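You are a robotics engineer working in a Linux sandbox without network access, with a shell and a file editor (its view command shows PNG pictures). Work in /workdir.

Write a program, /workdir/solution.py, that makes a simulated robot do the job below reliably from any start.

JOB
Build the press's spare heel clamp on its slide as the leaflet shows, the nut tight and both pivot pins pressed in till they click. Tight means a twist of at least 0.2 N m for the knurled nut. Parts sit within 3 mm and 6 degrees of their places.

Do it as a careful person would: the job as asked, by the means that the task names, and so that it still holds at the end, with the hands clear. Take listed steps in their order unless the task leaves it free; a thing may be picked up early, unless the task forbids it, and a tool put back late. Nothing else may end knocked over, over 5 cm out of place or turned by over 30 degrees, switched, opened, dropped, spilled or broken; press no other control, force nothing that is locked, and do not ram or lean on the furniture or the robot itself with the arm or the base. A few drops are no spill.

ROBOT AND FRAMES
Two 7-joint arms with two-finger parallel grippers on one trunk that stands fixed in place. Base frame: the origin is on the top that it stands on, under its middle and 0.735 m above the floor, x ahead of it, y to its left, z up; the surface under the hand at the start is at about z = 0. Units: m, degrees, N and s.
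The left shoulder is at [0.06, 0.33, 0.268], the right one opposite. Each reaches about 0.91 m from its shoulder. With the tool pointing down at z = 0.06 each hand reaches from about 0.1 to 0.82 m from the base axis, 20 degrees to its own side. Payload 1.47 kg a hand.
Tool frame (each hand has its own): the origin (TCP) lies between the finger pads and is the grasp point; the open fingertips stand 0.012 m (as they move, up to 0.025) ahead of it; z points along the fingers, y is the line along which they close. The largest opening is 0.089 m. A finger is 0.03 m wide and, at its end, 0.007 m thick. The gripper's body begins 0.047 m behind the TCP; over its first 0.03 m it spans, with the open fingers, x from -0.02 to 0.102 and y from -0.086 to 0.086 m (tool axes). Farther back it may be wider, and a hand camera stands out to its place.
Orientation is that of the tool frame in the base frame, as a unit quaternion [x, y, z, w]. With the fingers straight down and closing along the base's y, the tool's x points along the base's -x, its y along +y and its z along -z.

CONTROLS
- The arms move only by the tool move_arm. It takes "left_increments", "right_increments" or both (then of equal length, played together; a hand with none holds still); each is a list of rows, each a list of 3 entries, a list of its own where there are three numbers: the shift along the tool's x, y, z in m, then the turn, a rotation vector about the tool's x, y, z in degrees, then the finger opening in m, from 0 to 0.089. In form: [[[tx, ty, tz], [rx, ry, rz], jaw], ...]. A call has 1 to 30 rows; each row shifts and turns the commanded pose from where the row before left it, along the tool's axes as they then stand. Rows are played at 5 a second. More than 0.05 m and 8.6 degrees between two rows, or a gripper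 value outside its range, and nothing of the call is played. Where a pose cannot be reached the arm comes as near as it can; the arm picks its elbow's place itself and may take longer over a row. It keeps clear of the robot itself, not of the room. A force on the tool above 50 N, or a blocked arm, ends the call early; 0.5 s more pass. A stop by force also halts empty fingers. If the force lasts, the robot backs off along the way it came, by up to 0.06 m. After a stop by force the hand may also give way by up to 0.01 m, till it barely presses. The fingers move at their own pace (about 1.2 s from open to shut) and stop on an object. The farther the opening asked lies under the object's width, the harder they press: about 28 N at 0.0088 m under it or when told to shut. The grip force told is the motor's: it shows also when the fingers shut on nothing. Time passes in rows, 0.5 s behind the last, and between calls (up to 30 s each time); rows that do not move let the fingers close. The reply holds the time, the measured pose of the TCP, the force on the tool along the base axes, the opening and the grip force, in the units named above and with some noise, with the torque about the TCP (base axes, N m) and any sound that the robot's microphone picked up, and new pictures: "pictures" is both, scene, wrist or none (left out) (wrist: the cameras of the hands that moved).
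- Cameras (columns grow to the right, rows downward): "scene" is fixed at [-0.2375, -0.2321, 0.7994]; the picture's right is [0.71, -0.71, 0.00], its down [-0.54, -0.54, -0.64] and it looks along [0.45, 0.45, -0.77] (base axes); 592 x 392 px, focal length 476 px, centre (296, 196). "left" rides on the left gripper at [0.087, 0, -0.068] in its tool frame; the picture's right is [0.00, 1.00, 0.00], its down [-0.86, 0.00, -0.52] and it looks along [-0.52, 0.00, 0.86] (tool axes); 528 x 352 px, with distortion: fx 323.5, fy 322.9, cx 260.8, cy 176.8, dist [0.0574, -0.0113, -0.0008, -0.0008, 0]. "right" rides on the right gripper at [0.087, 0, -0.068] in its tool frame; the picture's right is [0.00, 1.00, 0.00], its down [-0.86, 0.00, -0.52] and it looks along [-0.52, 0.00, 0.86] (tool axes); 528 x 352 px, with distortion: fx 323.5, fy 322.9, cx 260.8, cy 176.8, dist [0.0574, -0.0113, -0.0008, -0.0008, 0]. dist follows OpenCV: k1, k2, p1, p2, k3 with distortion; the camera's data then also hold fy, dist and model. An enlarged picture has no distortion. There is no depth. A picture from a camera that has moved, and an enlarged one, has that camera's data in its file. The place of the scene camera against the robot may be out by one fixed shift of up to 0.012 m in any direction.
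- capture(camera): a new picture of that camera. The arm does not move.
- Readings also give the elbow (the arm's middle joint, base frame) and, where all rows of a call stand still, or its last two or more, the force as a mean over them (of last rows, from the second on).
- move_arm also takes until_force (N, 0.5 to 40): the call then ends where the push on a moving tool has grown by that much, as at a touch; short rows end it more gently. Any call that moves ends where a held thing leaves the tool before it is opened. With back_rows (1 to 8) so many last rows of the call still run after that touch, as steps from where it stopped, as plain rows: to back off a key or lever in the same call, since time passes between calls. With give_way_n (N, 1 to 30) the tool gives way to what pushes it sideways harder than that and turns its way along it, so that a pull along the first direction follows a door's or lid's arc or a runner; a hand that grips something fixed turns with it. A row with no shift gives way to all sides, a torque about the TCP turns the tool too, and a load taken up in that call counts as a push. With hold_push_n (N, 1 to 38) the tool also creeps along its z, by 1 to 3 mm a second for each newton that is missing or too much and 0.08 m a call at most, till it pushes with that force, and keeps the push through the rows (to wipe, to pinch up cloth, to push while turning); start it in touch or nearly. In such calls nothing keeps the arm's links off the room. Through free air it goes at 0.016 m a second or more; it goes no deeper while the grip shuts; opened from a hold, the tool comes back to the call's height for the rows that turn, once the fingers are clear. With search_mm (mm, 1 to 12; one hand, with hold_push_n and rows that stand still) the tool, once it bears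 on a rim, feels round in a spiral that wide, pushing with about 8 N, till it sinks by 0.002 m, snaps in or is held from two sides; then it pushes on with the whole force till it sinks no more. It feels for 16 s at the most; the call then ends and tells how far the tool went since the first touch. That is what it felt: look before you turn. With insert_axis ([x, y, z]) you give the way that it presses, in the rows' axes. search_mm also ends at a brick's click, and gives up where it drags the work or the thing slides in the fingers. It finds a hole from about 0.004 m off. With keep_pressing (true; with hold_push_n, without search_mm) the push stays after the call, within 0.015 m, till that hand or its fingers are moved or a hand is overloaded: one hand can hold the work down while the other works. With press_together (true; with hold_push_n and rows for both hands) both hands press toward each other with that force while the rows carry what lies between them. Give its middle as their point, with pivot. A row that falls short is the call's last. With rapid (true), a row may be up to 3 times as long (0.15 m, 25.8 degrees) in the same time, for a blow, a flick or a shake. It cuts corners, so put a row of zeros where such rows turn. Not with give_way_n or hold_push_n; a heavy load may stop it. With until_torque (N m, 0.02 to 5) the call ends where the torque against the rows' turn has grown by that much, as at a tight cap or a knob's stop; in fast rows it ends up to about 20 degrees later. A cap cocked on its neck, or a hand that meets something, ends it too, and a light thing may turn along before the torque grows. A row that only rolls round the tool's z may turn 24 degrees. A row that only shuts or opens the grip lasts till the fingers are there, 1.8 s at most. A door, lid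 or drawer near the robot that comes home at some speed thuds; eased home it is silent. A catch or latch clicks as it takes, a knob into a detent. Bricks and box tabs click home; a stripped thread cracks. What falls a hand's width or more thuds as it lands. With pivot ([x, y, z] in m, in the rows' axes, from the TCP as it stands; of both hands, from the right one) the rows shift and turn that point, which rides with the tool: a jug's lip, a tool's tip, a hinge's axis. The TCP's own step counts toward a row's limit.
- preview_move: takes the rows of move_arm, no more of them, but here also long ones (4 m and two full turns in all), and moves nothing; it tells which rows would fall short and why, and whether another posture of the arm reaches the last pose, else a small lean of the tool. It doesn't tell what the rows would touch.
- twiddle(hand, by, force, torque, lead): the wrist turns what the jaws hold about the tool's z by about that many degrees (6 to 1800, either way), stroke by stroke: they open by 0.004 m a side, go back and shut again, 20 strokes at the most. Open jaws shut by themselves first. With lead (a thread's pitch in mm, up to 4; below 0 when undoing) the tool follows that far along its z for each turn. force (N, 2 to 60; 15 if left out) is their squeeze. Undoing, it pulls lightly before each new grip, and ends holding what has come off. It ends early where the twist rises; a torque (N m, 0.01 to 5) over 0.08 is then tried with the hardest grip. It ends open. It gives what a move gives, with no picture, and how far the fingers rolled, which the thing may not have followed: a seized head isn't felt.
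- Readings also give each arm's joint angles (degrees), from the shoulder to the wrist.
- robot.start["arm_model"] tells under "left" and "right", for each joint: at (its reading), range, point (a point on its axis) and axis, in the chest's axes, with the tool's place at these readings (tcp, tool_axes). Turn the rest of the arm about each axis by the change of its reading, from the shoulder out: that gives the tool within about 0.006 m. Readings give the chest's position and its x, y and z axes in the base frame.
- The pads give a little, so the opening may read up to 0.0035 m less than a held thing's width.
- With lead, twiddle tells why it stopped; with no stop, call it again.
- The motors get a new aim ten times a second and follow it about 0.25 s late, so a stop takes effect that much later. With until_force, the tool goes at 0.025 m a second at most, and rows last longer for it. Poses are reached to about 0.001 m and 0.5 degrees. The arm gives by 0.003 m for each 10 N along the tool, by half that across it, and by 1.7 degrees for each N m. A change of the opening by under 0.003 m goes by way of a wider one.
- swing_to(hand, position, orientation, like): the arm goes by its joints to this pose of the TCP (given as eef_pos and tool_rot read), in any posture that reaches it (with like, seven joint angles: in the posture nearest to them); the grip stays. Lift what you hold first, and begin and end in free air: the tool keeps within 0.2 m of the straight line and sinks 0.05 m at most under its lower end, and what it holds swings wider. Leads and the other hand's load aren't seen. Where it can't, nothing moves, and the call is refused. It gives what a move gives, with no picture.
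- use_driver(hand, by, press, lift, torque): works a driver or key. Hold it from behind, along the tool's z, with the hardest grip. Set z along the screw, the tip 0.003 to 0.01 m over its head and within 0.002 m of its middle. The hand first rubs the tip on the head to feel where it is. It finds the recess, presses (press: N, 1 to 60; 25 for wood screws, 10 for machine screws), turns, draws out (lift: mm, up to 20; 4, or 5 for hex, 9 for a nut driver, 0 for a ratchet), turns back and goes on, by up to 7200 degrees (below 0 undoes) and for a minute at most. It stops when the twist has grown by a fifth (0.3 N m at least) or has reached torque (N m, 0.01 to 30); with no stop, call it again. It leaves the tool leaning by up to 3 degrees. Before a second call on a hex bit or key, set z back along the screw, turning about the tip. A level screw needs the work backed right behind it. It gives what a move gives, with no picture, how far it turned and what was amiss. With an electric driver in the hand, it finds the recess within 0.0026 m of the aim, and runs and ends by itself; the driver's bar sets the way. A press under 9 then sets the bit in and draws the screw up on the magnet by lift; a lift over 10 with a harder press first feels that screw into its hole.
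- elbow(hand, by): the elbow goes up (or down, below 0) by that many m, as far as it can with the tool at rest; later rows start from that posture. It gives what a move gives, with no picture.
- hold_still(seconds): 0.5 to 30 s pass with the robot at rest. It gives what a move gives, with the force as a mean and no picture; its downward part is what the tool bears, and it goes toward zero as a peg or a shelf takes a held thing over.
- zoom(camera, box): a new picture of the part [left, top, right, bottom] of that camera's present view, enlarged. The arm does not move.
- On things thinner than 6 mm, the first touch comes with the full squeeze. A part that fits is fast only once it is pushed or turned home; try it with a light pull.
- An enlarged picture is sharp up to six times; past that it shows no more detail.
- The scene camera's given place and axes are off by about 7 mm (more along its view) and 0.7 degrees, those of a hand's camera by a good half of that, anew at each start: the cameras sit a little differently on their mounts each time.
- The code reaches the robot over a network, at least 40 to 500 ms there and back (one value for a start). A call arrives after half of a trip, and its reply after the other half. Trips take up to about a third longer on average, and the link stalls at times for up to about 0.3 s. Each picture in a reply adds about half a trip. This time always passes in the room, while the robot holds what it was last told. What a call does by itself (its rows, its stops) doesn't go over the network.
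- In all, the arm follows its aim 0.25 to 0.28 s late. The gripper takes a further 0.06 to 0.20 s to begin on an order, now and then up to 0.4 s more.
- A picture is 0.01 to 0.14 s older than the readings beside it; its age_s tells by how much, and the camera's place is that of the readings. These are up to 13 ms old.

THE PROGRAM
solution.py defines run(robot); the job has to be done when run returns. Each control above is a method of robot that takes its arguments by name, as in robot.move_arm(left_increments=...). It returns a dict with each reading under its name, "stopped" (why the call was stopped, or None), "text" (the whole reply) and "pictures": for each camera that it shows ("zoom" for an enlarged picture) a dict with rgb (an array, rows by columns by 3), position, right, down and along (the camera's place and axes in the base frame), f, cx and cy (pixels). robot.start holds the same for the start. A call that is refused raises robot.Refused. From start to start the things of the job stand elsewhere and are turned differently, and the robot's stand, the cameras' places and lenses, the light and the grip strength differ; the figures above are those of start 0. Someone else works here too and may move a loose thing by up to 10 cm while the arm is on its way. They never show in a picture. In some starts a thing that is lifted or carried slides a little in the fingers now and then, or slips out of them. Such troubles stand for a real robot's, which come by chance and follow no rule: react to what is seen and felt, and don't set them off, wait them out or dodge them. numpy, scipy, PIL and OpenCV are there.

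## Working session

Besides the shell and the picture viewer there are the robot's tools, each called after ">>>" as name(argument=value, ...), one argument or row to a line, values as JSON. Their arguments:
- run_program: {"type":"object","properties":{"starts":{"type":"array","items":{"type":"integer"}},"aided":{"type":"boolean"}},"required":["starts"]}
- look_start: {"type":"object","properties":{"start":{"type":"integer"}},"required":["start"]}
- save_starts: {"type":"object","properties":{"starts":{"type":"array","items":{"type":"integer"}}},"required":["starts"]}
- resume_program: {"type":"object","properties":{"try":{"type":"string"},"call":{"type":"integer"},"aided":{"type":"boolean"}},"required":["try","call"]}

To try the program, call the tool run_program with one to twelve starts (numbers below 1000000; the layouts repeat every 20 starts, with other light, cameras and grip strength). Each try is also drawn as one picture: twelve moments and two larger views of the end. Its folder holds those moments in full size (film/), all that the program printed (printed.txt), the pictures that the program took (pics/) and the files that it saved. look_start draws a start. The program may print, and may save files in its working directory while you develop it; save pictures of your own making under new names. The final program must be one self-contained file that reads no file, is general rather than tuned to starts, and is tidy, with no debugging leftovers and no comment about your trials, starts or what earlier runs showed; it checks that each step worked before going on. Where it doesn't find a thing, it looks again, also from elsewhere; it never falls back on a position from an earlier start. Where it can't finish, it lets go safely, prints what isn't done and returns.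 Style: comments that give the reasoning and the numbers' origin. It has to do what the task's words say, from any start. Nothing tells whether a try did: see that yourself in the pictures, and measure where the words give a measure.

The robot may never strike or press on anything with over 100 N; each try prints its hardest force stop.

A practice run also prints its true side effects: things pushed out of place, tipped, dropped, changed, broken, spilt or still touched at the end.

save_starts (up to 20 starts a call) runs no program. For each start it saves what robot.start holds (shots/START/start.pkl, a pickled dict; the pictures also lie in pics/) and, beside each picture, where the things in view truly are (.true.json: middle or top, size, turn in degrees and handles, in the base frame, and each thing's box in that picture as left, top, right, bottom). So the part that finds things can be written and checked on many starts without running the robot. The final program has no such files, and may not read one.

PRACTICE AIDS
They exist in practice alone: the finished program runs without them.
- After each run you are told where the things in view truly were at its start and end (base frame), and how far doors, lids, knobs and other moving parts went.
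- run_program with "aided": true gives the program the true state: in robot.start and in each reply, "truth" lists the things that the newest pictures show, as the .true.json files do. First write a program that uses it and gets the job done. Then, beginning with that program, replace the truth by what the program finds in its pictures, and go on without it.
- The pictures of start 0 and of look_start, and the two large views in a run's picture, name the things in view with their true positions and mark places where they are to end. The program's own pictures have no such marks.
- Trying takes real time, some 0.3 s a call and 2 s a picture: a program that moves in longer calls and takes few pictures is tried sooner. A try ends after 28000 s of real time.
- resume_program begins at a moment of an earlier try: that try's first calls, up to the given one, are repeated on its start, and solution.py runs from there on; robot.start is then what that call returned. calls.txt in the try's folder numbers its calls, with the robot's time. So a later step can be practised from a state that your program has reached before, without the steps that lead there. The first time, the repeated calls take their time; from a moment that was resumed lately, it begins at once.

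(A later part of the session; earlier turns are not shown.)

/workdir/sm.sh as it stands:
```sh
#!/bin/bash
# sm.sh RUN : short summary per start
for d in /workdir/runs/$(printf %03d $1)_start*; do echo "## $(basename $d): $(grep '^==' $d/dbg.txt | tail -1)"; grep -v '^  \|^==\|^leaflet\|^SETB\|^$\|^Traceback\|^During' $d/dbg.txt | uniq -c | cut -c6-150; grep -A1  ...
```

```bash
cd /workdir; ./sm.sh 18; sed -n '/^== red arm.s/,$p' runs/018_start0/dbg.txt | cut -c1-150 | head -40
```

```text
## 018_start0: == red arm's pivot pin 538.8
 1 red arm: the part slipped out of the fingers
 7 red arm's pivot pin: it does not click
 1 Stopped: the red arm's pivot pin could not be fitted. Not done: red arm's pivot pin, green arm's pivot pin, tie bar.
## 018_start13: == heel band 142.9
 7 heel band: the right hand did not get to its goal 
 1 Stopped: the heel band could not be fitted. Not done: heel band, knurled nut, red arm, green arm, red arm's pivot pin, green arm's pivot pin, 
## 018_start4: == knurled nut 125.2
 1 knurled nut: it does not run down and get tight
 6 knurled nut: it does not sit in its place
 1 Stopped: the knurled nut could not be fitted. Not done: knurled nut, red arm, green arm, red arm's pivot pin, green arm's pivot pin, tie bar.
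## 018_start7: == knurled nut 154.8
 1 knurled nut: it does not run down and get tight
 6 knurled nut: it does not sit in its place
 1 Stopped: the knurled nut could not be fitted. Not done: knurled nut, red arm, green arm, red arm's pivot pin, green arm's pivot pin, tie bar.
== red arm's pivot pin 538.8
  choose right 4.77 4.77 True [array([ 74., 188.,  56., 127.,   8.,   6.]), array([ 69., 511.,  58.,  21.,   4.,  -9.])]
  sight 39 red arm's pivot pin 0.92 (115.3,-150.1,27.9,106.8)
  grip 17.4 miss [0.8 0.2 0.4] [ 0.8 -1.3  3.4]
  held 40 0.94 [-0.5 -0.7  0.2] [-0.  -0.5 -0. ] 17.4
  down [-1.2 -0.3  8.8] [ 0.4 -1.   1.4]
  search [-0.7 -0.6  1.2] [-0.3  0.4 -1. ] h: [0.0004, -0.0002, -0.0069] | stopped in row 3 (right hand): it sank and bears again, or is held from two
  check 41 red arm's pivot pin 0.95 (-0.2,-0.0,1.6,-0.0)
  choose right 2.09 2.09 True [array([ 70., 515.,  70.,   6.,   0.,   0.])]
  press 10 [0.3 0.4 0. ] [0.5 0.3 1.3] heard: snap | stopped in row 20 (right hand): the force on the tool changed by as much as was asked
  press 20 [-0.4  0.9  0.2] [-1.   0.4  0.6] stopped in row 24 (right hand): the force on the tool changed by as much as was asked
  press 30 [ 0.9 -1.1  0. ] [ 0.4 -0.8  1.4] stopped in row 30 (right hand): the force on the tool changed by as much as was asked
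  press 38 [-0.7  0.2  0.1] [-0.6 -2.2  3. ] stops so far: 1, the hardest at 62 N | stopped in row 2 (right hand): the force on the tool passed its li
  check 42 red arm's pivot pin 0.97 (0.0,0.1,-0.7,0.0)
red arm's pivot pin: it does not click
SETBACK 627.3 [239.8 149.3  59.2]
  choose right 2.09 2.09 True [array([ 70., 515.,  70.,   6.,   0.,   0.])]
  press 10 [-0.4 -0.1 -0.2] [0.2 0.4 0.5] stops so far: 1, the hardest at 62 N | stopped in row 18 (right hand): the force on the tool changed by as m
  press 20 [0.8 0.8 0.1] [0.2 0.3 0.8] stops so far: 1, the hardest at 62 N | stopped in row 24 (right hand): the force on the tool changed by as much
  press 30 [-0.6 -0.8 -0.2] [ 0.  -1.   1.2] stops so far: 1, the hardest at 62 N | stopped in row 30 (right hand): the force on the tool changed by a
  press 38 [-0.4  1.1 -0.1] [ 0.2 -1.   2.3] stops so far: 2, the hardest at 62 N | stopped in row 2 (right hand): the force on the tool passed its li
  check 43 red arm's pivot pin 0.96 (-0.0,0.1,-0.7,0.0)
red arm's pivot pin: it does not click
SETBACK 663.4 [239.8 149.3  59.2]
  choose right 2.09 2.09 True [array([ 70., 515.,  70.,   6.,   0.,   0.])]
  press 10 [-0.2 -0.2  0.1] [-0.4 -1.3  0.9] stops so far: 2, the hardest at 62 N | stopped in row 17 (right hand): the force on the tool changed by a
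  press 20 [ 0.   0.6 -0.1] [-0.5 -0.4  0.9] stops so far: 2, the hardest at 62 N | stopped in row 24 (right hand): the force on the tool changed by a
  press 30 [-0.2 -0.2  0. ] [ 0.  -0.1  0.9] stops so far: 2, the hardest at 62 N | stopped in row 30 (right hand): the force on the tool changed by a
  press 38 [ 0.9  0.2 -0.1] [ 0.9 -0.8  3.8] stops so far: 3, the hardest at 62 N | stopped in row 1 (right hand): the force on the tool passed its li
  check 44 red arm's pivot pin 0.96 (-0.1,0.1,-0.4,-0.0)
red arm's pivot pin: it does not click
SETBACK 699.5 [239.8 149.3  59.2]
  choose right 2.09 2.09 True [array([ 70., 515.,  70.,   6.,   0.,   0.])]
  press 10 [-0.1 -0.2  0. ] [-0.1 -0.3  1.2] stops so far: 3, the hardest at 62 N | stopped in row 18 (right hand): the force on the tool changed by a
  press 20 [ 0.2 -0.   0.1] [ 0.4 -1.9  1.5] stops so far: 3, the hardest at 62 N | stopped in row 24 (right hand): the force on the tool changed by a
  press 30 [-0.3  0.3  0.1] [ 0.  -0.4  1.6] stops so far: 3, the hardest at 62 N | stopped in row 30 (right hand): the force on the tool changed by a
  press 38 [ 0.8  0.1 -0.1] [ 0.1 -1.9  2.7] stops so far: 4, the hardest at 62 N | stopped in row 2 (right hand): the force on the tool passed its li
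  check 45 red arm's pivot pin 0.97 (-0.2,0.0,-0.2,-0.0)
red arm's pivot pin: it does not click
SETBACK 736.0 [239.8 149.3  59.2]
```

```bash
cd /workdir && wc -l src/*.py && cat src/h_assembly.py
```

```text
   75 src/a_geom.py
  117 src/b_solid.py
   80 src/c_models.py
  244 src/d_vision.py
  266 src/e_motion.py
   83 src/f_parts.py
  190 src/g_job.py
  353 src/h_assembly.py
   13 src/y_run.py
   44 src/z_dev.py
 1465 total
GAPE = 14    # the jaws open this much wider than a part on the way to it
LET_GO = 7   # and this much to let go of it among the fitted parts
BACKED_OFF = flat(z=-70)  # from here the hand camera has the grasp in the middle of its picture
STROKE = 18  # either way; at 23 a finger's corner would meet the band
NUT_TORQUE = 0.35  # N m: the 0.2 asked for, with room for the wrist sensor's noise of about 0.04


class Assembly(Workplace):
    """Finds the parts, fetches them and fits them."""

    def __init__(self, robot):
        super().__init__(robot)
        self.parts = clamp_parts()

    # -- finding the parts

    def survey(self):
        """Notes the slide, the leaflet behind it and the parts that lie on either side of it."""
        views = self.find_slide()
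        further = (self.look_at(carry(self.slide, (150, y, 0)), 440, slant=0)[1] for y in (0, 130, -130))
        if not any(self.find_leaflet(view) for view in itertools.chain(views, further)):
            self.bench.things["leaflet"] = (LEAFLET, self.slide @ flat(260) @ LEAFLET_UPRIGHT)  # as near as it could stand
        views = views[:1] + [self.look_at(carry(self.slide, (10, y, 0)), 420, slant=0)[1] for y in (290, -180)]
        for view, part in itertools.product(views, self.parts):
            self.sight(part, view)

    def place_of(self, part):
        return self.bench.things.get(part.name, (None, None))[1]

    def guesses(self, part, view, near, within):
        """Lists of poses that the part may have, the likelier kinds first."""
        if self.place_of(part) is not None:
            yield [fit(part.solid, self.place_of(part), [view], (7, 5, 4), others=self.bench.around(part.name))]
        if part.is_pin:
            for score, block in find(PIN_BLOCK, "wood", turned(flat(), 180), view, near, within + 60)[:1]:
                if score > 0.75:
                    self.bench.things["pin block"] = (PIN_BLOCK, levelled(block, 0))
                yield [block @ flat(x, 0, BLOCK_TOP) for x in ((0,) if part.solid is LAST_PIN else (-52, 52))]
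        else:
            lies = turned(flat(), part.symmetry) if part.symmetry else [flat()]
            yield [T for _, T in find(part.solid, part.colour, lies, view, near, within)[:3]]

    def sight(self, part, view):
        """Looks for the loose part in the picture and notes where it is."""
        known = self.place_of(part)
        near, within = (carry(self.slide, (0, 60, 0)), 450) if known is None else (known[:3, 3], 130)
        taken = [T[:3, 3] for name, (solid, T) in self.bench.things.items() if name != part.name and not solid.prisms]
        found = [(0, None)]
        for guesses in self.guesses(part, view, near, within):
            for T in guesses:
                score, T = refine(part.solid, T, view, others=self.bench.around(part.name, T))
                on_leaflet = self.bench.touches(np.linspace(T[:3, 3], view.eye, 60), only=["leaflet"])
                if norm(taken - T[:3, 3]).min() > 15 and not on_leaflet:
                    found = best_first(found + [(score, T)])
            if found[0][0] > 0.8:
                break
        score, T = found[0]
        if score > 0.3: print('  sight', view.k, part.name, round(score, 2), xyy(T)); _mark(view, part.name, T)  #D
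        if score > 0.62:
            self.bench.things[part.name] = (part.solid, levelled(T, BLOCK_TOP if part.is_pin else 0))
        return score > 0.62

    def locate(self, part, near=None):
        """Looks for the part round the given place, then all over the bench, and again from other sides."""
        self.bench.things.pop(part.name, None)
        spots = [] if near is None else [np.r_[near[:2], 0]]
        spots += [carry(self.slide, (x, y, 0)) for x, y in ((10, -180), (10, 290), (30, 0))]
        for twist, spot in itertools.product((None, 80, -80), spots):
            with contextlib.suppress(Setback):
                if self.sight(part, self.look_at(spot, 330, slant=15, twist=twist)[1]):
                    return
        raise Stuck(f"the {part.name} was not found")

    # -- planning

    def seat_of(self, part):
        """The part's pose when it is home. The pins and the bar follow the play that the arms have taken up."""
        red, green = (self.place_of(arm) for arm in self.parts if arm.name.endswith("arm"))
        seat = self.slide @ part.seat
        if part.solid is PIVOT_PIN:
            seat[:2, 3] = (seat[:2, 3] + (red if part.seat[1, 3] > 0 else green)[:2, 3]) / 2
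        if part.solid is TIE_BAR:
            a, b = carry(red, (88, -6, 0)), carry(green, (88, 6, 0))
            seat = flat(*(a + b)[:2] / 2, seat[2, 3], np.degrees(np.arctan2(*(a - b)[1::-1])))
        return seat

    def tool_poses(self, hand, part, T, hold, opening):
        """(cost, tool pose), cheapest first, with the part at T or turned by its symmetry and the tool at `hold` on it."""
        poses = []
        for spin in range(0, 360, part.symmetry or 15):
            tool = T @ flat(yaw=spin) @ hold
            if hand.strain(tool) < np.inf:
                poses.append((hand.strain(tool), tool))
        roomy = ((cost, self.bench.clearance(tool, opening, but=[part.name]), tool) for cost, tool in cheapest_first(poses))
        return cheapest_first(itertools.islice(((cost + 4 / room, tool) for cost, room, tool in roomy if room), 6))

    def can_visit(self, hand, stops, strict):
        """Can the hand get to each (pose above, pose below) in turn?"""
        joints, corners = hand.joints, [hand.aim]
        for above, below in stops:
            way, joints = self.route(hand, joints, corners[-1], above, strict)
            if way is None or self.follow(hand, joints, hand.sweep(above, below), strict, gripper=False) is None:
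                return False
            corners += way + [below, above]
        return hand.reaches(corners[1:-1])

    def choose(self, choices):
        """The cheapest of the (cost, hand, stops, ...) that can be carried out."""
        choices = cheapest_first(choices)
        for hand in dict.fromkeys(choice[1] for choice in choices):
            self.take_turn(hand)
            self.raise_elbow(hand)
            own = [choice for choice in choices if choice[1] is hand][:40]
            for _, strict, choice in cheapest_first((choice[0] + 2 * (not strict), strict, choice) for choice in own for strict in (True, False)):
                if self.can_visit(hand, choice[2], strict):
                    print('  choose', hand.side, round(choice[0], 2), round(choices[0][0], 2), strict, [hand.polar(s[1]).round() for s in choice[2]])  #D
                    return choice[1:]
        _dump(self)  #D
        raise Setback("neither hand can get there")

    def hover(self, part, tool):
        """From the tool's pose at the part's seat, its pose with the part just clear of its stud or hole."""
        return pose(self.slide[:3, :3] @ part.wide_berth + (0, 0, part.depth + 10)) @ tool

    def plan(self, part):
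        """The hand, its pose for taking the part, and the grasp, such that it can also seat the part."""
        choices = []
        for hand, grasp in itertools.product(self.hands, part.grasps):
            picks = self.tool_poses(hand, part, self.place_of(part), grasp.tool, grasp.width + GAPE)
            seat = flat(z=grasp.short) @ self.seat_of(part)
            puts = self.tool_poses(hand, part, seat, grasp.tool, grasp.width + LET_GO) if picks else []
            for (pick_cost, pick), (put_cost, put) in itertools.product(picks[:4], puts[:3]):
                cost = pick_cost + put_cost + grasp.cost + abs(hand.polar(pick)[3] - hand.polar(put)[3]) / 400
                cost += 0.5 * hand.parked + sum(3 for T in self.failed if norm(turn_of(inv(T) @ pick)) < 25)
                choices.append((cost, hand, [(pick @ BACKED_OFF, pick), (self.hover(part, put), put)], grasp))
        hand, stops, grasp = self.choose(choices)
        return hand, stops[0][1], grasp

    # -- taking a part

    def approach(self, part):
        """Brings an open hand over the part and has a close look. Returns the plan, made to fit what it sees."""
        for _ in range(5):
            hand, pick, grasp = self.plan(part)
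            if hand.mount_error is None:
                self.calibrate(hand)
                print('  cal', hand.side, xyy(self.slide), hand.mount_error[:3, 3], turn_of(hand.mount_error))  #D
                continue
            before, hand.jaw = self.place_of(part), grasp.width + GAPE
            self.travel(hand, pick @ BACKED_OFF)
            if not self.sight(part, hand.look(part.box(before, 20))) and not self.sight(part, hand.look()):
                raise Setback("it is not where it was")
            alike = (self.place_of(part) @ flat(yaw=spin) @ inv(before) for spin in range(0, 360, part.symmetry or 1))
            change = min(alike, key=lambda T: norm(turn_of(T)))
            if (norm((change @ pick - pick)[:3, 3]) < 12 and norm(turn_of(change)) < 8
                    and self.bench.clearance(change @ pick, hand.jaw, but=[part.name])):
                return hand, change @ pick, grasp
        raise Setback("it does not stay put")

    def pick(self, part):
        """Shuts a hand on the part. Returns the hand, the grasp and the part's pose in the tool's frame."""
        hand, pick, grasp = self.approach(part)
        hand.line(pick @ flat(z=-35), 12)
        if hand.line(pick, 4, until_force=6) and (inv(pick) @ hand.T)[2, 3] < -3:
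            self.failed.append(pick)
            trouble = "the fingers met something on the way to it"
        else:
            hand.grip(0)
            held = inv(hand.T) @ pick @ inv(grasp.tool)
            held[1, 3] = inv(grasp.tool)[1, 3]  # the jaws centre the part
            print('  grip', hand.width.round(1), 'miss', (inv(pick) @ hand.T)[:3, 3], hand.force)  #D
            if abs(hand.width - grasp.width) < 3.5:
                return hand, grasp, held
            trouble = "the fingers did not shut on it"
        hand.grip(grasp.width + GAPE)
        hand.line(pick @ BACKED_OFF, 12)
        raise Setback(trouble)

    def see_held(self, hand, part, held):
        """The part's pose in the jaws as it is now: it may have slid on the way."""
        view = hand.look(part.box(hand.T @ held, 10))
        score, T = refine(part.solid, hand.T @ held, view, IN_JAWS, hand.T @ flat(z=18))
        print('  held', view.k, round(score, 2), (inv(hand.T) @ T)[:3, 3] - held[:3, 3], turn_of(inv(hand.T) @ T @ inv(held)), hand.width.round(1)); _mark(view, part.name, T)  #D
        return inv(hand.T) @ T

    # -- seating it

    def bring(self, hand, part, grasp, held):
        """Carries the part to just above its seat. Returns the tool's pose at which the part would be home."""
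        seat = flat(z=grasp.short) @ self.seat_of(part)
        poses = self.tool_poses(hand, part, seat, inv(held), grasp.width + LET_GO)
        poses = cheapest_first((cost + norm(turn_of(inv(hand.aim) @ T)) / 100, flat(z=-grasp.short) @ T) for cost, T in poses)
        for strict, (_, home) in itertools.product((True, False), poses):
            if self.try_travel(hand, self.hover(part, home), strict, carry(held, part.solid.points[::3])):
                return home
        _dump(self, held=held)  #D
        raise Setback("there is no free way to its seat")

    def insert(self, hand, part, grasp, held):
        """Lowers the part onto its stud or into its hole, feeling for the way in if it lands on the rim."""
        rest = max(part.proud, grasp.short)
        for spiral in (3, 4, 5):
            seat = self.bring(hand, part, grasp, held) @ held
            held = self.see_held(hand, part, held)
            home = seat @ inv(held)
            hand.line(flat(z=part.depth + 3) @ home, 3)
            hand.line(flat(z=rest - 2) @ home, 1.5, until_force=5)
            print('  down', hand.T[:3, 3] - home[:3, 3], hand.force)  #D
            if hand.T[2, 3] - home[2, 3] > rest + 2.5:
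                hand.play([hand.aim] * 3, hold_push_n=10, search_mm=spiral, insert_axis=(-hand.aim[2, :3]).tolist())
                print('  search', hand.T[:3, 3] - home[:3, 3], hand.force, short(hand.reply)[40:])  #D
            if hand.T[2, 3] - home[2, 3] < rest + 2.5:
                return
            hand.rise(home[2, 3] + part.depth + 10 - hand.aim[2, 3], 3)
        raise Setback("it does not go onto its seat")

    def let_go(self, hand, width):
        hand.grip(width + LET_GO)
        hand.line(hand.aim @ flat(z=-20), 5)
        hand.line(hand.aim @ flat(z=-50), 15)

    def check(self, hand, part, proud=0.0, view=None):
        """Makes sure by a picture that the part is at its seat. Returns how high it stands above it."""
        seat = self.slide @ part.seat
        view = view or hand.look(part.box(seat, 15))
        # One picture cannot tell a shift from a rise: parts on a bolt's axis are free in height, the others sideways.
        freedom = (0.4, 0.4, 6, 0.5, 0.5, 1) if part.proud else (4, 4, 0.1, 0.1, 0.1, 4)
        score, T = refine(part.solid, flat(z=proud) @ seat, view, freedom, others=self.bench.around(part.name, seat))
        miss = inv(seat) @ T
        print('  check', view.k, part.name, round(score, 2), xyy(miss)); _mark(view, part.name, T)  #D
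        if score < 0.55 or norm(miss[:2, 3]) > 3 or (part.symmetry and abs(yaw_of(miss)) > 5):
            raise Setback("it does not sit in its place")
        self.bench.things[part.name] = (part.solid, T)
        return miss[2, 3]

    def put_on(self, part):
        """One attempt at fetching the part and setting it on its seat. Returns how high it stands above that."""
        hand, grasp, held = self.pick(part)
        origin = hand.aim
        del self.bench.things[part.name]
        try:
            hand.rise(12 - part.solid.bounds[0][2], 5)
            self.insert(hand, part, grasp, held)
        except Slipped:
            raise
        except Setback:
            self.put_back(hand, part, grasp, held, origin)
            raise
        finally:
            self.last_seen = hand.T[:3, 3]
        self.let_go(hand, grasp.width)
        return self.check(hand, part, part.proud)

    def put_back(self, hand, part, grasp, held, origin):
        """Sets the held part down where it came from or, if there is no way there, on whatever lies below."""
        with contextlib.suppress(Setback):
            self.travel(hand, flat(z=12 - part.solid.bounds[0][2]) @ origin, carry(held, part.solid.points[::3]))
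        with contextlib.suppress(Setback):
            hand.rise(origin[2, 3] - 2 - hand.aim[2, 3], 2, until_force=4)
            if part.is_pin and not grasp.short and hand.T[2, 3] > origin[2, 3] + 10:
                hand.play([hand.aim] * 3, hold_push_n=8, search_mm=4, insert_axis=(-hand.aim[2, :3]).tolist())
        self.let_go(hand, grasp.width)

    # -- the nut and the pivot pins

    def tighten(self, part, height):
        """Runs the nut down and tightens it. The band's wall leaves the fingers room for short strokes only."""
        seat, choices = self.seat_of(part), []
        for hand, grasp, spin in itertools.product(self.hands, part.grasps, (0, 180)):
            ends = [seat @ flat(yaw=spin + angle) @ grasp.tool for angle in (STROKE, 0, -STROKE)]
            cost = max(hand.strain(T) for T in ends) + grasp.cost + 2 * hand.parked
            if cost < np.inf and all(self.bench.clearance(T, grasp.width + LET_GO, but=[part.name]) for T in ends):
                choices.append((cost, hand, [(flat(z=height + 30) @ ends[1], ends[1])], flat(yaw=spin) @ grasp.tool))
        hand, stops, hold = self.choose(choices)
        opened = hand.jaw = part.grasps[0].width + LET_GO

        def turning(start, end, step):
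            """Tool poses round the stud, clockwise from above, with the nut at its present height."""
            angles = np.linspace(start, end, int(np.ceil(abs(end - start) / step)) + 1)
            return [seat @ flat(0, 0, max(height, 0), -angle) @ hold for angle in angles]

        self.travel(hand, stops[0][0])
        hand.line(turning(0, 0, 1)[0], 5, until_force=6)
        step = 24 if abs(hold[2, 2]) > 0.9999 else 8  # a pure roll may take longer rows
        for _ in range(12):
            for _ in range(int(np.clip(height / 0.6, 1, 4))):  # four strokes take the nut down by about 0.5
                stroke = turning(-STROKE, STROKE, step)
                hand.line(stroke[0], 5)
                # A light grip (about 10 N) slips harmlessly once the nut is down.
                hand.play((stroke + stroke[::-1]) * 4, ([23] * len(stroke) + [opened] * len(stroke)) * 4)
                height -= 0.5
            height = self.check(hand, part, max(height, 0))
            if height < 0.7:
                break
        for _ in range(14 if height < 1.5 else 0):
            stroke = turning(-STROKE, STROKE, 2.5)
            hand.line(stroke[0], 5)
            hand.grip(0)
            tight = hand.play(stroke[1:], until_torque=NUT_TORQUE)
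            print('  tight', tight, hand.moment)  #D
            hand.grip(opened)
            if tight:
                hand.line(turning(0, 0, 1)[0], 5)
                self.let_go(hand, opened - LET_GO)
                if self.check(hand, part) < 1.5:
                    return
                raise Stuck("the nut is jammed above its seat")
        raise Setback("it does not run down and get tight")

    def press(self, part, height):
        """Presses a pivot pin home with the shut fingertips."""
        head, choices = self.seat_of(part) @ flat(z=16), []
        for hand, pitch in itertools.product(self.hands, (0, -10, 10, -20, 20)):
            # A pitched fingertip bears with its lower corner.
            hold = downward() @ pose(turn=(0, pitch, 0)) @ flat(12 * np.sign(pitch), 0, -fingertip(0))
            for cost, tool in self.tool_poses(hand, part, head, hold, 0)[:3]:
                choices.append((cost + abs(pitch) / 5 + 2 * hand.parked, hand, [(flat(z=height + 6) @ tool, tool)]))
        hand, [(above, home)] = self.choose(choices)
        hand.jaw = 0
        self.travel(hand, above)
        hand.grip(0)
        for force in (10, 20, 30, 38):
            hand.line(flat(z=-14) @ home, 0.7, until_force=force)
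            print('  press', force, hand.T[:3, 3] - home[:3, 3], hand.force, short(hand.reply))  #D
            clicked = "click" in hand.reply["text"]
            hand.line(above, 4)
            if clicked:
                break
        hand.jaw = 30
        hand.line(hand.aim @ flat(z=-45), 15)
        self.check(hand, part, 0)
        if not clicked:
            raise Setback("it does not click")

    def fit_part(self, part):
        """One step of the leaflet, tried again after setbacks."""
        height, self.failed, self.last_seen = None, [], None
        for _ in range(7):
            try:
                if height is None:
                    if self.last_seen is not None or self.place_of(part) is None:
                        self.locate(part, self.last_seen)
                    self.last_seen = self.place_of(part)[:3, 3]
                    height = self.put_on(part)
                if part.solid is NUT:
                    self.tighten(part, height)
                if part.solid is PIVOT_PIN:
                    self.press(part, height)
                return
            except Setback as trouble:
                print(f"{part.name}: {trouble}")
                print('SETBACK', _NOW[0], self.last_seen)  #D
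        raise Stuck(f"the {part.name} could not be fitted")
```

```bash
cd /workdir && cat src/e_motion.py src/f_parts.py
```

```text
# ---------------------------------------------------------------- moving

class Setback(Exception):
    """A step did not go as planned; it may be tried again."""


class Slipped(Setback):
    """The held part has left the fingers."""


class Stuck(Exception):
    """The job cannot go on."""


@functools.lru_cache(maxsize=None)
def hand_points(width, margin):
    """Points over the gripper's undersides and flanks, widened sideways by the margin."""
    points = []
    for k, (x0, x1, y0, y1, z0, z1) in enumerate(hand_boxes(width)):
        step, grow, sink = (4.5, margin, 0) if k < 4 else (8, margin, 1) if k < 10 else (22, margin + 6, 6)
        x, y = (np.linspace(a - grow, b + grow, int((b - a + 2 * grow) / step) + 2) for a, b in ((x0, x1), (y0, y1)))
        points += itertools.product(x, y, [z1 + sink] if k < 10 else [z1 + sink, (z0 + z1) / 2, z0])
    return np.array(points)


class Bench:
    """What is known to stand where: name -> (solid, pose)."""

    def __init__(self):
        self.things = {"trunk": (TRUNK, flat())}
        for side, shoulder in SHOULDER.items():
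            self.things[side + " base"] = (ARM_BASE, flat(*shoulder[:2]))

    def touches(self, points, but=(), berth=0, only=None):
        """Is any point inside a thing? With a berth, the low things count as boxes that much wider all round."""
        for name, (solid, T) in self.things.items():
            if name not in but and name in (only or self.things):
                local, (low, high) = carry(inv(T), points), solid.bounds
                grow = berth if high[2] < 100 else 0
                near = ((local > low - (grow, grow, 0)) & (local < high + (grow, grow, 0))).all(1)
                if near.any() and (grow or solid.contains(local[near]).any()):
                    return True
        return False

    def around(self, name, T=None):
        """The things near enough to the named one to hide some of it."""
        place = (self.things[name][1] if T is None else T)[:2, 3]
        return [(solid, T) for other, (solid, T) in self.things.items()
                if other not in (name, "wall", "leaflet") and norm(T[:2, 3] - place) < 200]

    def clearance(self, T, width, but=()):
        """Roughly how much room the gripper has at the pose T: 0 if it would touch something."""
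        if carry(T, hand_points(width, -1.5))[:, 2].min() < 0.5:
            return 0
        for margin in (9, 5, 3, 1.5):
            if not self.touches(carry(T, hand_points(width, margin)), but):
                return margin
        return 0


class Linkage:
    """One arm's joints, from the robot's arm model: foretells the postures that the arm takes along a path."""

    # Balls round the upper arm (3), the forearm (4), the wrist (2), the gripper (2) and the camera.
    RADII = np.array([75, 75, 85, 70, 60, 60, 65, 55, 55, 65, 75, 35])

    def __init__(self, model, chest):
        self.zero, self.limits = np.array(model["at"]), np.array(model["range"])
        self.axes, self.points = np.array(model["axis"]), 1000 * np.array(model["point"]) + chest
        self.tool = pose(1000 * np.array(model["tcp"]) + chest)
        self.tool[:3, :3] = Rotation.from_matrix(np.transpose(model["tool_axes"])).as_matrix()

    def forward(self, joints):
        """The tool's pose, and each joint's axis and a point on it."""
        T, axes, points = np.eye(4), [], []
        for axis, point, angle in zip(self.axes, self.points, joints - self.zero):
            axes.append(T[:3, :3] @ axis)
            points.append(carry(T, point))
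            turn = pose(turn=axis * angle)
            turn[:3, 3] = point - turn[:3, :3] @ point
            T = T @ turn
        return T @ self.tool, np.array(axes), np.array(points)

    def jacobian(self, joints):
        T, axes, points = self.forward(joints)
        return T, np.vstack([np.cross(axes, T[:3, 3] - points).T / 1000, axes.T])

    def step_to(self, joints, goal):
        """The posture that reaches a nearby goal with the least turning, as the robot picks it; None if none does."""
        for _ in range(10):
            T, jacobian = self.jacobian(joints)
            miss = np.r_[(goal[:3, 3] - T[:3, 3]) / 1000, np.radians(turn_of(goal @ inv(T)))]
            if norm(miss) < 0.001:
                return joints
            change = np.degrees(np.linalg.pinv(jacobian) @ miss)
            free = ~(((joints <= self.limits[:, 0]) & (change < 0)) | ((joints >= self.limits[:, 1]) & (change > 0)))
            if not free.all():
                change = np.degrees(np.linalg.pinv(jacobian * free) @ miss)
            joints = np.clip(joints + change / max(1, np.abs(change).max() / 20), *self.limits.T)
        return None

    def at_limit(self, joints):
        return bool(((joints < self.limits[:, 0] + 1) | (joints > self.limits[:, 1] - 1)).any() or abs(joints[6]) > 168)

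    def raising_elbow(self, joints):
        """The postures through which the elbow gets to its highest while the tool stays."""
        goal, postures = self.forward(joints)[0], [joints]
        for _ in range(60):
            swivel = 5 * np.linalg.svd(self.jacobian(postures[-1])[1])[2][-1]
            tries = [self.step_to(postures[-1] + sign * swivel, goal) for sign in (-1, 1)]
            best = max([postures[-1]] + [q for q in tries if q is not None and not self.at_limit(q)], key=self.elbow_height)
            if self.elbow_height(best) < self.elbow_height(postures[-1]) + 0.5:
                break
            postures.append(best)
        return postures

    def elbow_height(self, joints):
        return self.forward(joints)[2][3, 2]

    def balls(self, joints):
        T, axes, (shoulder, _, upper, elbow, wrist, _, _) = self.forward(joints)
        toward_elbow = axes[4] * np.sign(axes[4] @ (elbow - wrist))
        return np.vstack([shoulder + np.outer([0.45, 0.8], upper - shoulder), elbow,
                          wrist + np.outer([310, 210, 105, 0], toward_elbow),
                          carry(T, [(0, 0, -260), (0, 0, -190), (0, 0, -120), (0, 0, -45), (90, 0, -80)])])


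class Hand:
    """One arm. Rows act on the commanded pose, which the robot does not report, so it is tracked here as `aim`."""

    SCATTER = 0.6  # the joints settle in steps of about 0.15 degrees: the tool stands this far from its aim

    def __init__(self, robot, side):
        self.robot, self.side, self.shoulder = robot, side, SHOULDER[side]
        self.jaw, self.mount_error, self.parked = 89, None, False
        self.linkage = Linkage(robot.start["arm_model"][side], 1000 * np.array(robot.start["chest position"]))
        self.lens = robot.start["pictures"][side]
        self.read(robot.start)
        self.reset_aim()

    def read(self, reply):
        self.reply = reply
        self.T = pose(1000 * np.array(reply[self.side + "_eef_pos"]))
        self.T[:3, :3] = Rotation.from_quat(reply[self.side + "_tool_rot"]).as_matrix()
        self.width = 1000 * np.float64(reply[self.side + "_width"])
        self.force = np.array(reply[self.side + "_wrist_force"])
        self.moment = np.array(reply[self.side + "_moment"])
        self.joints = np.array(reply[self.side + "_joint angles"])

    def reset_aim(self):
        self.aim, self.doubt, self.turn_samples = self.T.copy(), self.SCATTER ** 2, 1

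    def correct_aim(self, travel):
        """Averages the scattered readings into the aim (a scalar Kalman filter); only valid without load."""
        self.doubt += (0.003 * travel) ** 2 + 0.01
        gain = self.doubt / (self.doubt + self.SCATTER ** 2)
        self.doubt *= 1 - gain
        self.turn_samples = min(self.turn_samples + 1, 5)
        miss = inv(self.aim) @ self.T
        self.aim = self.aim @ pose(gain * miss[:3, 3], turn_of(miss) / self.turn_samples)

    def rows(self, poses, jaws):
        steps = [inv(a) @ b for a, b in zip([self.aim] + poses, poses)]
        return {self.side + "_increments": [[np.round(step[:3, 3] / 1000, 7).tolist(), np.round(turn_of(step), 5).tolist(),
                                             float(jaw) / 1000] for step, jaw in zip(steps, jaws)]}

    def play(self, poses, jaws=None, **options):
        """Moves through the poses, one a row. Returns whether a stop that was asked for ended the move."""
        jaws = [self.jaw] * len(poses) if jaws is None else jaws
        for k in range(0, len(poses), 30):
            start, end = self.aim, poses[k:k + 30][-1]
            self.read(self.robot.move_arm(**self.rows(poses[k:k + 30], jaws[k:k + 30]), **options))
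            self.jaw = jaws[k:k + 30][-1]
            stopped = self.reply["stopped"] or ""
            miss = inv(end) @ self.T
            astray = norm(miss[:3, 3]) > 6 or norm(turn_of(miss)) > 2.5
            if stopped or astray or "hold_push_n" in options:
                self.reset_aim()
            else:
                self.aim = end.copy()
                if norm(self.force[:2]) < 2.5 and self.force[2] < 2:
                    self.correct_aim(norm(end[:3, 3] - start[:3, 3]))
            if "left the tool" in stopped:
                raise Slipped("the part slipped out of the fingers")
            if stopped and options:
                return True
            if stopped or (astray and not options):
                raise Setback(f"the {self.side} hand did not get to its goal {stopped}")
        return False

    def line(self, goal, step, **options):
        """Straight to the goal in rows of at most `step`."""
        change = inv(self.aim) @ goal
        count = int(max(norm(change[:3, 3]) / step, norm(turn_of(change)) / 5)) + 1
        return self.play([self.aim @ pose(s * change[:3, 3], s * turn_of(change))
                          for s in np.arange(1, count + 1) / count], **options)

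    def rise(self, by, step=10, **options):
        return self.line(flat(z=by) @ self.aim, step, **options)

    def grip(self, width):
        self.play([self.aim], [width])

    def rest(self):
        """Lets the arm settle; the force and the moment are then means."""
        self.read(self.robot.hold_still(seconds=0.5))

    def polar(self, T):
        """A pose as azimuth, radius and height about the shoulder, yaw against the azimuth, and lean (2 numbers).

        Joint 7 ends where that yaw is near 180, so paths in these numbers never run into its stop."""
        dx, dy = T[:2, 3] - self.shoulder[:2]
        azimuth, yaw = np.degrees(np.arctan2(dy, dx)), yaw_of(T @ downward())
        lean = turn_of(flat(yaw=-azimuth) @ T @ inv(downward(yaw=yaw - azimuth)))
        return np.r_[azimuth, np.hypot(dx, dy), T[2, 3], wrap(yaw - azimuth), lean[:2]]

    def from_polar(self, q):
        return flat(*self.shoulder[:2], 0, q[0]) @ pose((q[1], 0, q[2]), (q[4], q[5], 0)) @ downward(yaw=q[3])

    def sweep(self, start, goal, step=40.0, turn=8.0):
        """Poses on an arc round the shoulder from start (left out) to goal."""
        a, b = self.polar(start), self.polar(goal)
        d = b - a
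        way = norm([np.radians(d[0]) * max(a[1], b[1]), d[1], d[2]])
        leaning = norm(d[4:]) + abs(np.radians(d[0])) * max(norm(a[4:]), norm(b[4:]))
        count = int(max(way / step, (abs(d[0] + d[3]) + leaning) / turn)) + 1
        return [self.from_polar(a + d * k / count) for k in range(1, count + 1)]

    def strain(self, T):
        """A cost for an awkward pose: the arm folded (limit 135) or stretched (limit 648), joint 7 near its end,
        or the wrist near the other arm's shoulder."""
        flange = carry(T, (0, 0, -247)) - self.shoulder  # joint 6 lies 247 behind the TCP and 76 aside
        outward = unit(flange * (1, 1, 0))
        stretch = norm(flange - 76 * unit(outward - T[:3, 2] * (outward @ T[:3, 2])))
        twist = abs(self.polar(T)[3])
        gap = norm(flange[:2] + (0, 2 * self.shoulder[1]))
        if stretch > 640 or twist > 165 or gap < 200 or T[2, 2] > -0.3:
            return np.inf
        return (max(0, 150 - stretch) / 15 + max(0, stretch - 400) / 150 + max(0, twist - 125) / 12 + twist / 400
                + max(0, 280 - gap) / 20)

    def reaches(self, goals):
        """Asks the robot whether it can go through these poses."""
        poses = []
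        for goal in goals:
            poses += self.sweep(poses[-1] if poses else self.aim, goal, 150, 60)
        try:
            return "every row is in reach" in self.robot.preview_move(**self.rows(poses, [self.jaw] * len(poses)))["text"]
        except self.robot.Refused:
            return False

    def look(self, at=None):
        """A picture from this hand's camera, enlarged round the given points if there are any."""
        size = np.array(self.lens["rgb"].shape[1::-1])
        low, high = np.zeros(2), size
        if at is not None:
            local = carry(inv(self.T @ CAMERA_MOUNT @ (flat() if self.mount_error is None else self.mount_error)), at)
            pixels = local[:, :2] / np.maximum(local[:, 2:], 1) * self.lens["f"] + (self.lens["cx"], self.lens["cy"])
            half = size * np.clip((np.ptp(pixels, axis=0) / size).max(), 0.25, 1) / 2
            centre = np.clip((pixels.min(0) + pixels.max(0)) / 2, half, size - half)
            low, high = centre - half, centre + half
        reply = self.robot.zoom(camera=self.side, box=[int(round(v)) for v in (*low, *high)])
        return View(reply["pictures"]["zoom"], self.mount_error, self.T, self.width)


CAMERA_MOUNT = pose((86.5, 0, -68), (0, -31.13, 0)) @ flat(yaw=90)  # columns: right, down, along in tool axes
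# ---------------------------------------------------------------- the leaflet's steps

@dataclasses.dataclass(eq=False)
class Grasp:
    tips: np.ndarray  # the tool's frame, moved to the fingertips, in the part's frame
    width: float      # between the shut jaws
    cost: float
    short: float = 0  # the fingers keep the part this far above its seat; it slides the rest of the way

    @property
    def tool(self):
        return self.tips @ flat(z=-fingertip(self.width))


@dataclasses.dataclass(eq=False)
class Part:
    name: str
    solid: Solid
    colour: str
    seat: np.ndarray  # its pose on the slide
    symmetry: int     # the turn about its z that leaves it the same; 0 for round parts
    depth: float      # how far above its seat it first meets its stud, boss or hole
    grasps: list
    proud: float = 0  # how far above its seat it rests till it is screwed or pressed down
    wide_berth: tuple = (0, 0, 0)  # sideways offset on the way down, to pass the band's wall

    @property
    def is_pin(self):
        return self.solid in (LAST_PIN, PIVOT_PIN)

    def box(self, T, margin):
        low, high = self.solid.bounds
        return carry(T, list(itertools.product(*zip(low - (margin, margin, 0), high + (margin, margin, 0)))))


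def from_above(at, yaw, width, lowest, pitch_cost, cost=0.0):
    """Grasps with the pads' middle line through `at` and the fingers' lowest corner at the height `lowest`.

    They are upright or pitched: a pitched tool gets closer to the arm's own base."""
    grasps = []
    for pitch in (0, -10, 10, -20, 20):
        lean = np.radians(abs(pitch))
        beyond = (at[2] - lowest - 13 * np.sin(lean)) / np.cos(lean)  # 13: half a fingertip, less its rounding
        tips = downward(*at, yaw) @ pose(turn=(0, pitch, 0)) @ flat(z=beyond)
        grasps.append(Grasp(tips, width, cost + pitch_cost * abs(pitch) / 10))
    return grasps


def from_aslant(x, z, width, short):
    """For a round part on its side: taken 60 off the vertical with the camera on top, it is seated 30 off it."""
    return [Grasp(downward(x, 0, z) @ pose(turn=(0, -30, 0)), width, 10, short)]


def clamp_parts():
    """The parts in the leaflet's order, steps 2 to 8."""
    def arm(name, colour, side):
        # Gripped just behind its centre of mass, square to the mean of the two tapering flanks.
        grasps = [g for yaw in (0, 180) for g in from_above((32, -1.8 * side, 7), yaw - 3.7 * side, 23.7, 2.2, 1.0)]
        return Part(name, make_arm(side), colour, flat(20, 68 * side, 18), 360, 11, grasps, wide_berth=(0, 4 * side, 0))

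    def pivot_pin(name, side):
        grasps = from_above((0, 0, 9), 0, 17.8, 1, 2.0) + from_aslant(4.6, -2.8, 17.8, 11)
        return Part(name, PIVOT_PIN, "black", flat(20, 68 * side, 30), 0, 24, grasps, proud=3)

    # The band is held by its wall: round the bend, where the inner pad rests on its two edges, or by a leg.
    band = [g for way, yaw in itertools.product((0, -30, 30, -55, 55), (-90, 90))
            for g in from_above((*arc(-61, 0, 34, way, way, 1)[0], 29), way + yaw, 14, 18, 1.0, abs(way) / 100)]
    band += [g for side, yaw in itertools.product((-1, 1), (0, 180))
             for g in from_above((-77, 36.4 * side, 29), yaw - 1.6 * side, 9.3, 18, 1.0, 1.0)]
    # The bar is held off its middle where the nut would be in the fingers' way.
    bar = [g for x in (0, -18, 18) for yaw in (0, 180) for g in from_above((x, 0, 6), yaw, 19.8, 2.2, 1.2, abs(x) / 60)]
    last_pin = from_above((0, 0, 29), 0, 10, 14.5, 0.6) + from_aslant(0, -1, 27.8, 9)
    return [
        Part("height ring", RING, "brass", flat(0, 0, 18), 0, 8, from_above((0, 0, 7), 0, 35.6, 2.2, 1.0)),
        Part("last pin", LAST_PIN, "steel", flat(0, 0, 30), 0, 20, last_pin),
        Part("heel band", BAND, "orange", flat(71, 0, 18), 360, 26, band),
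        Part("knurled nut", NUT, "brass", flat(71, 0, 28), 0, 16, from_above((0, 0, 11), 0, 27.3, 4, 1.5), proud=8),
        arm("red arm", "red", 1),
        arm("green arm", "green", -1),
        pivot_pin("red arm's pivot pin", 1),
        pivot_pin("green arm's pivot pin", -1),
        Part("tie bar", TIE_BAR, "brass", flat(108, 0, 30, 90), 180, 15, bar),
    ]
```

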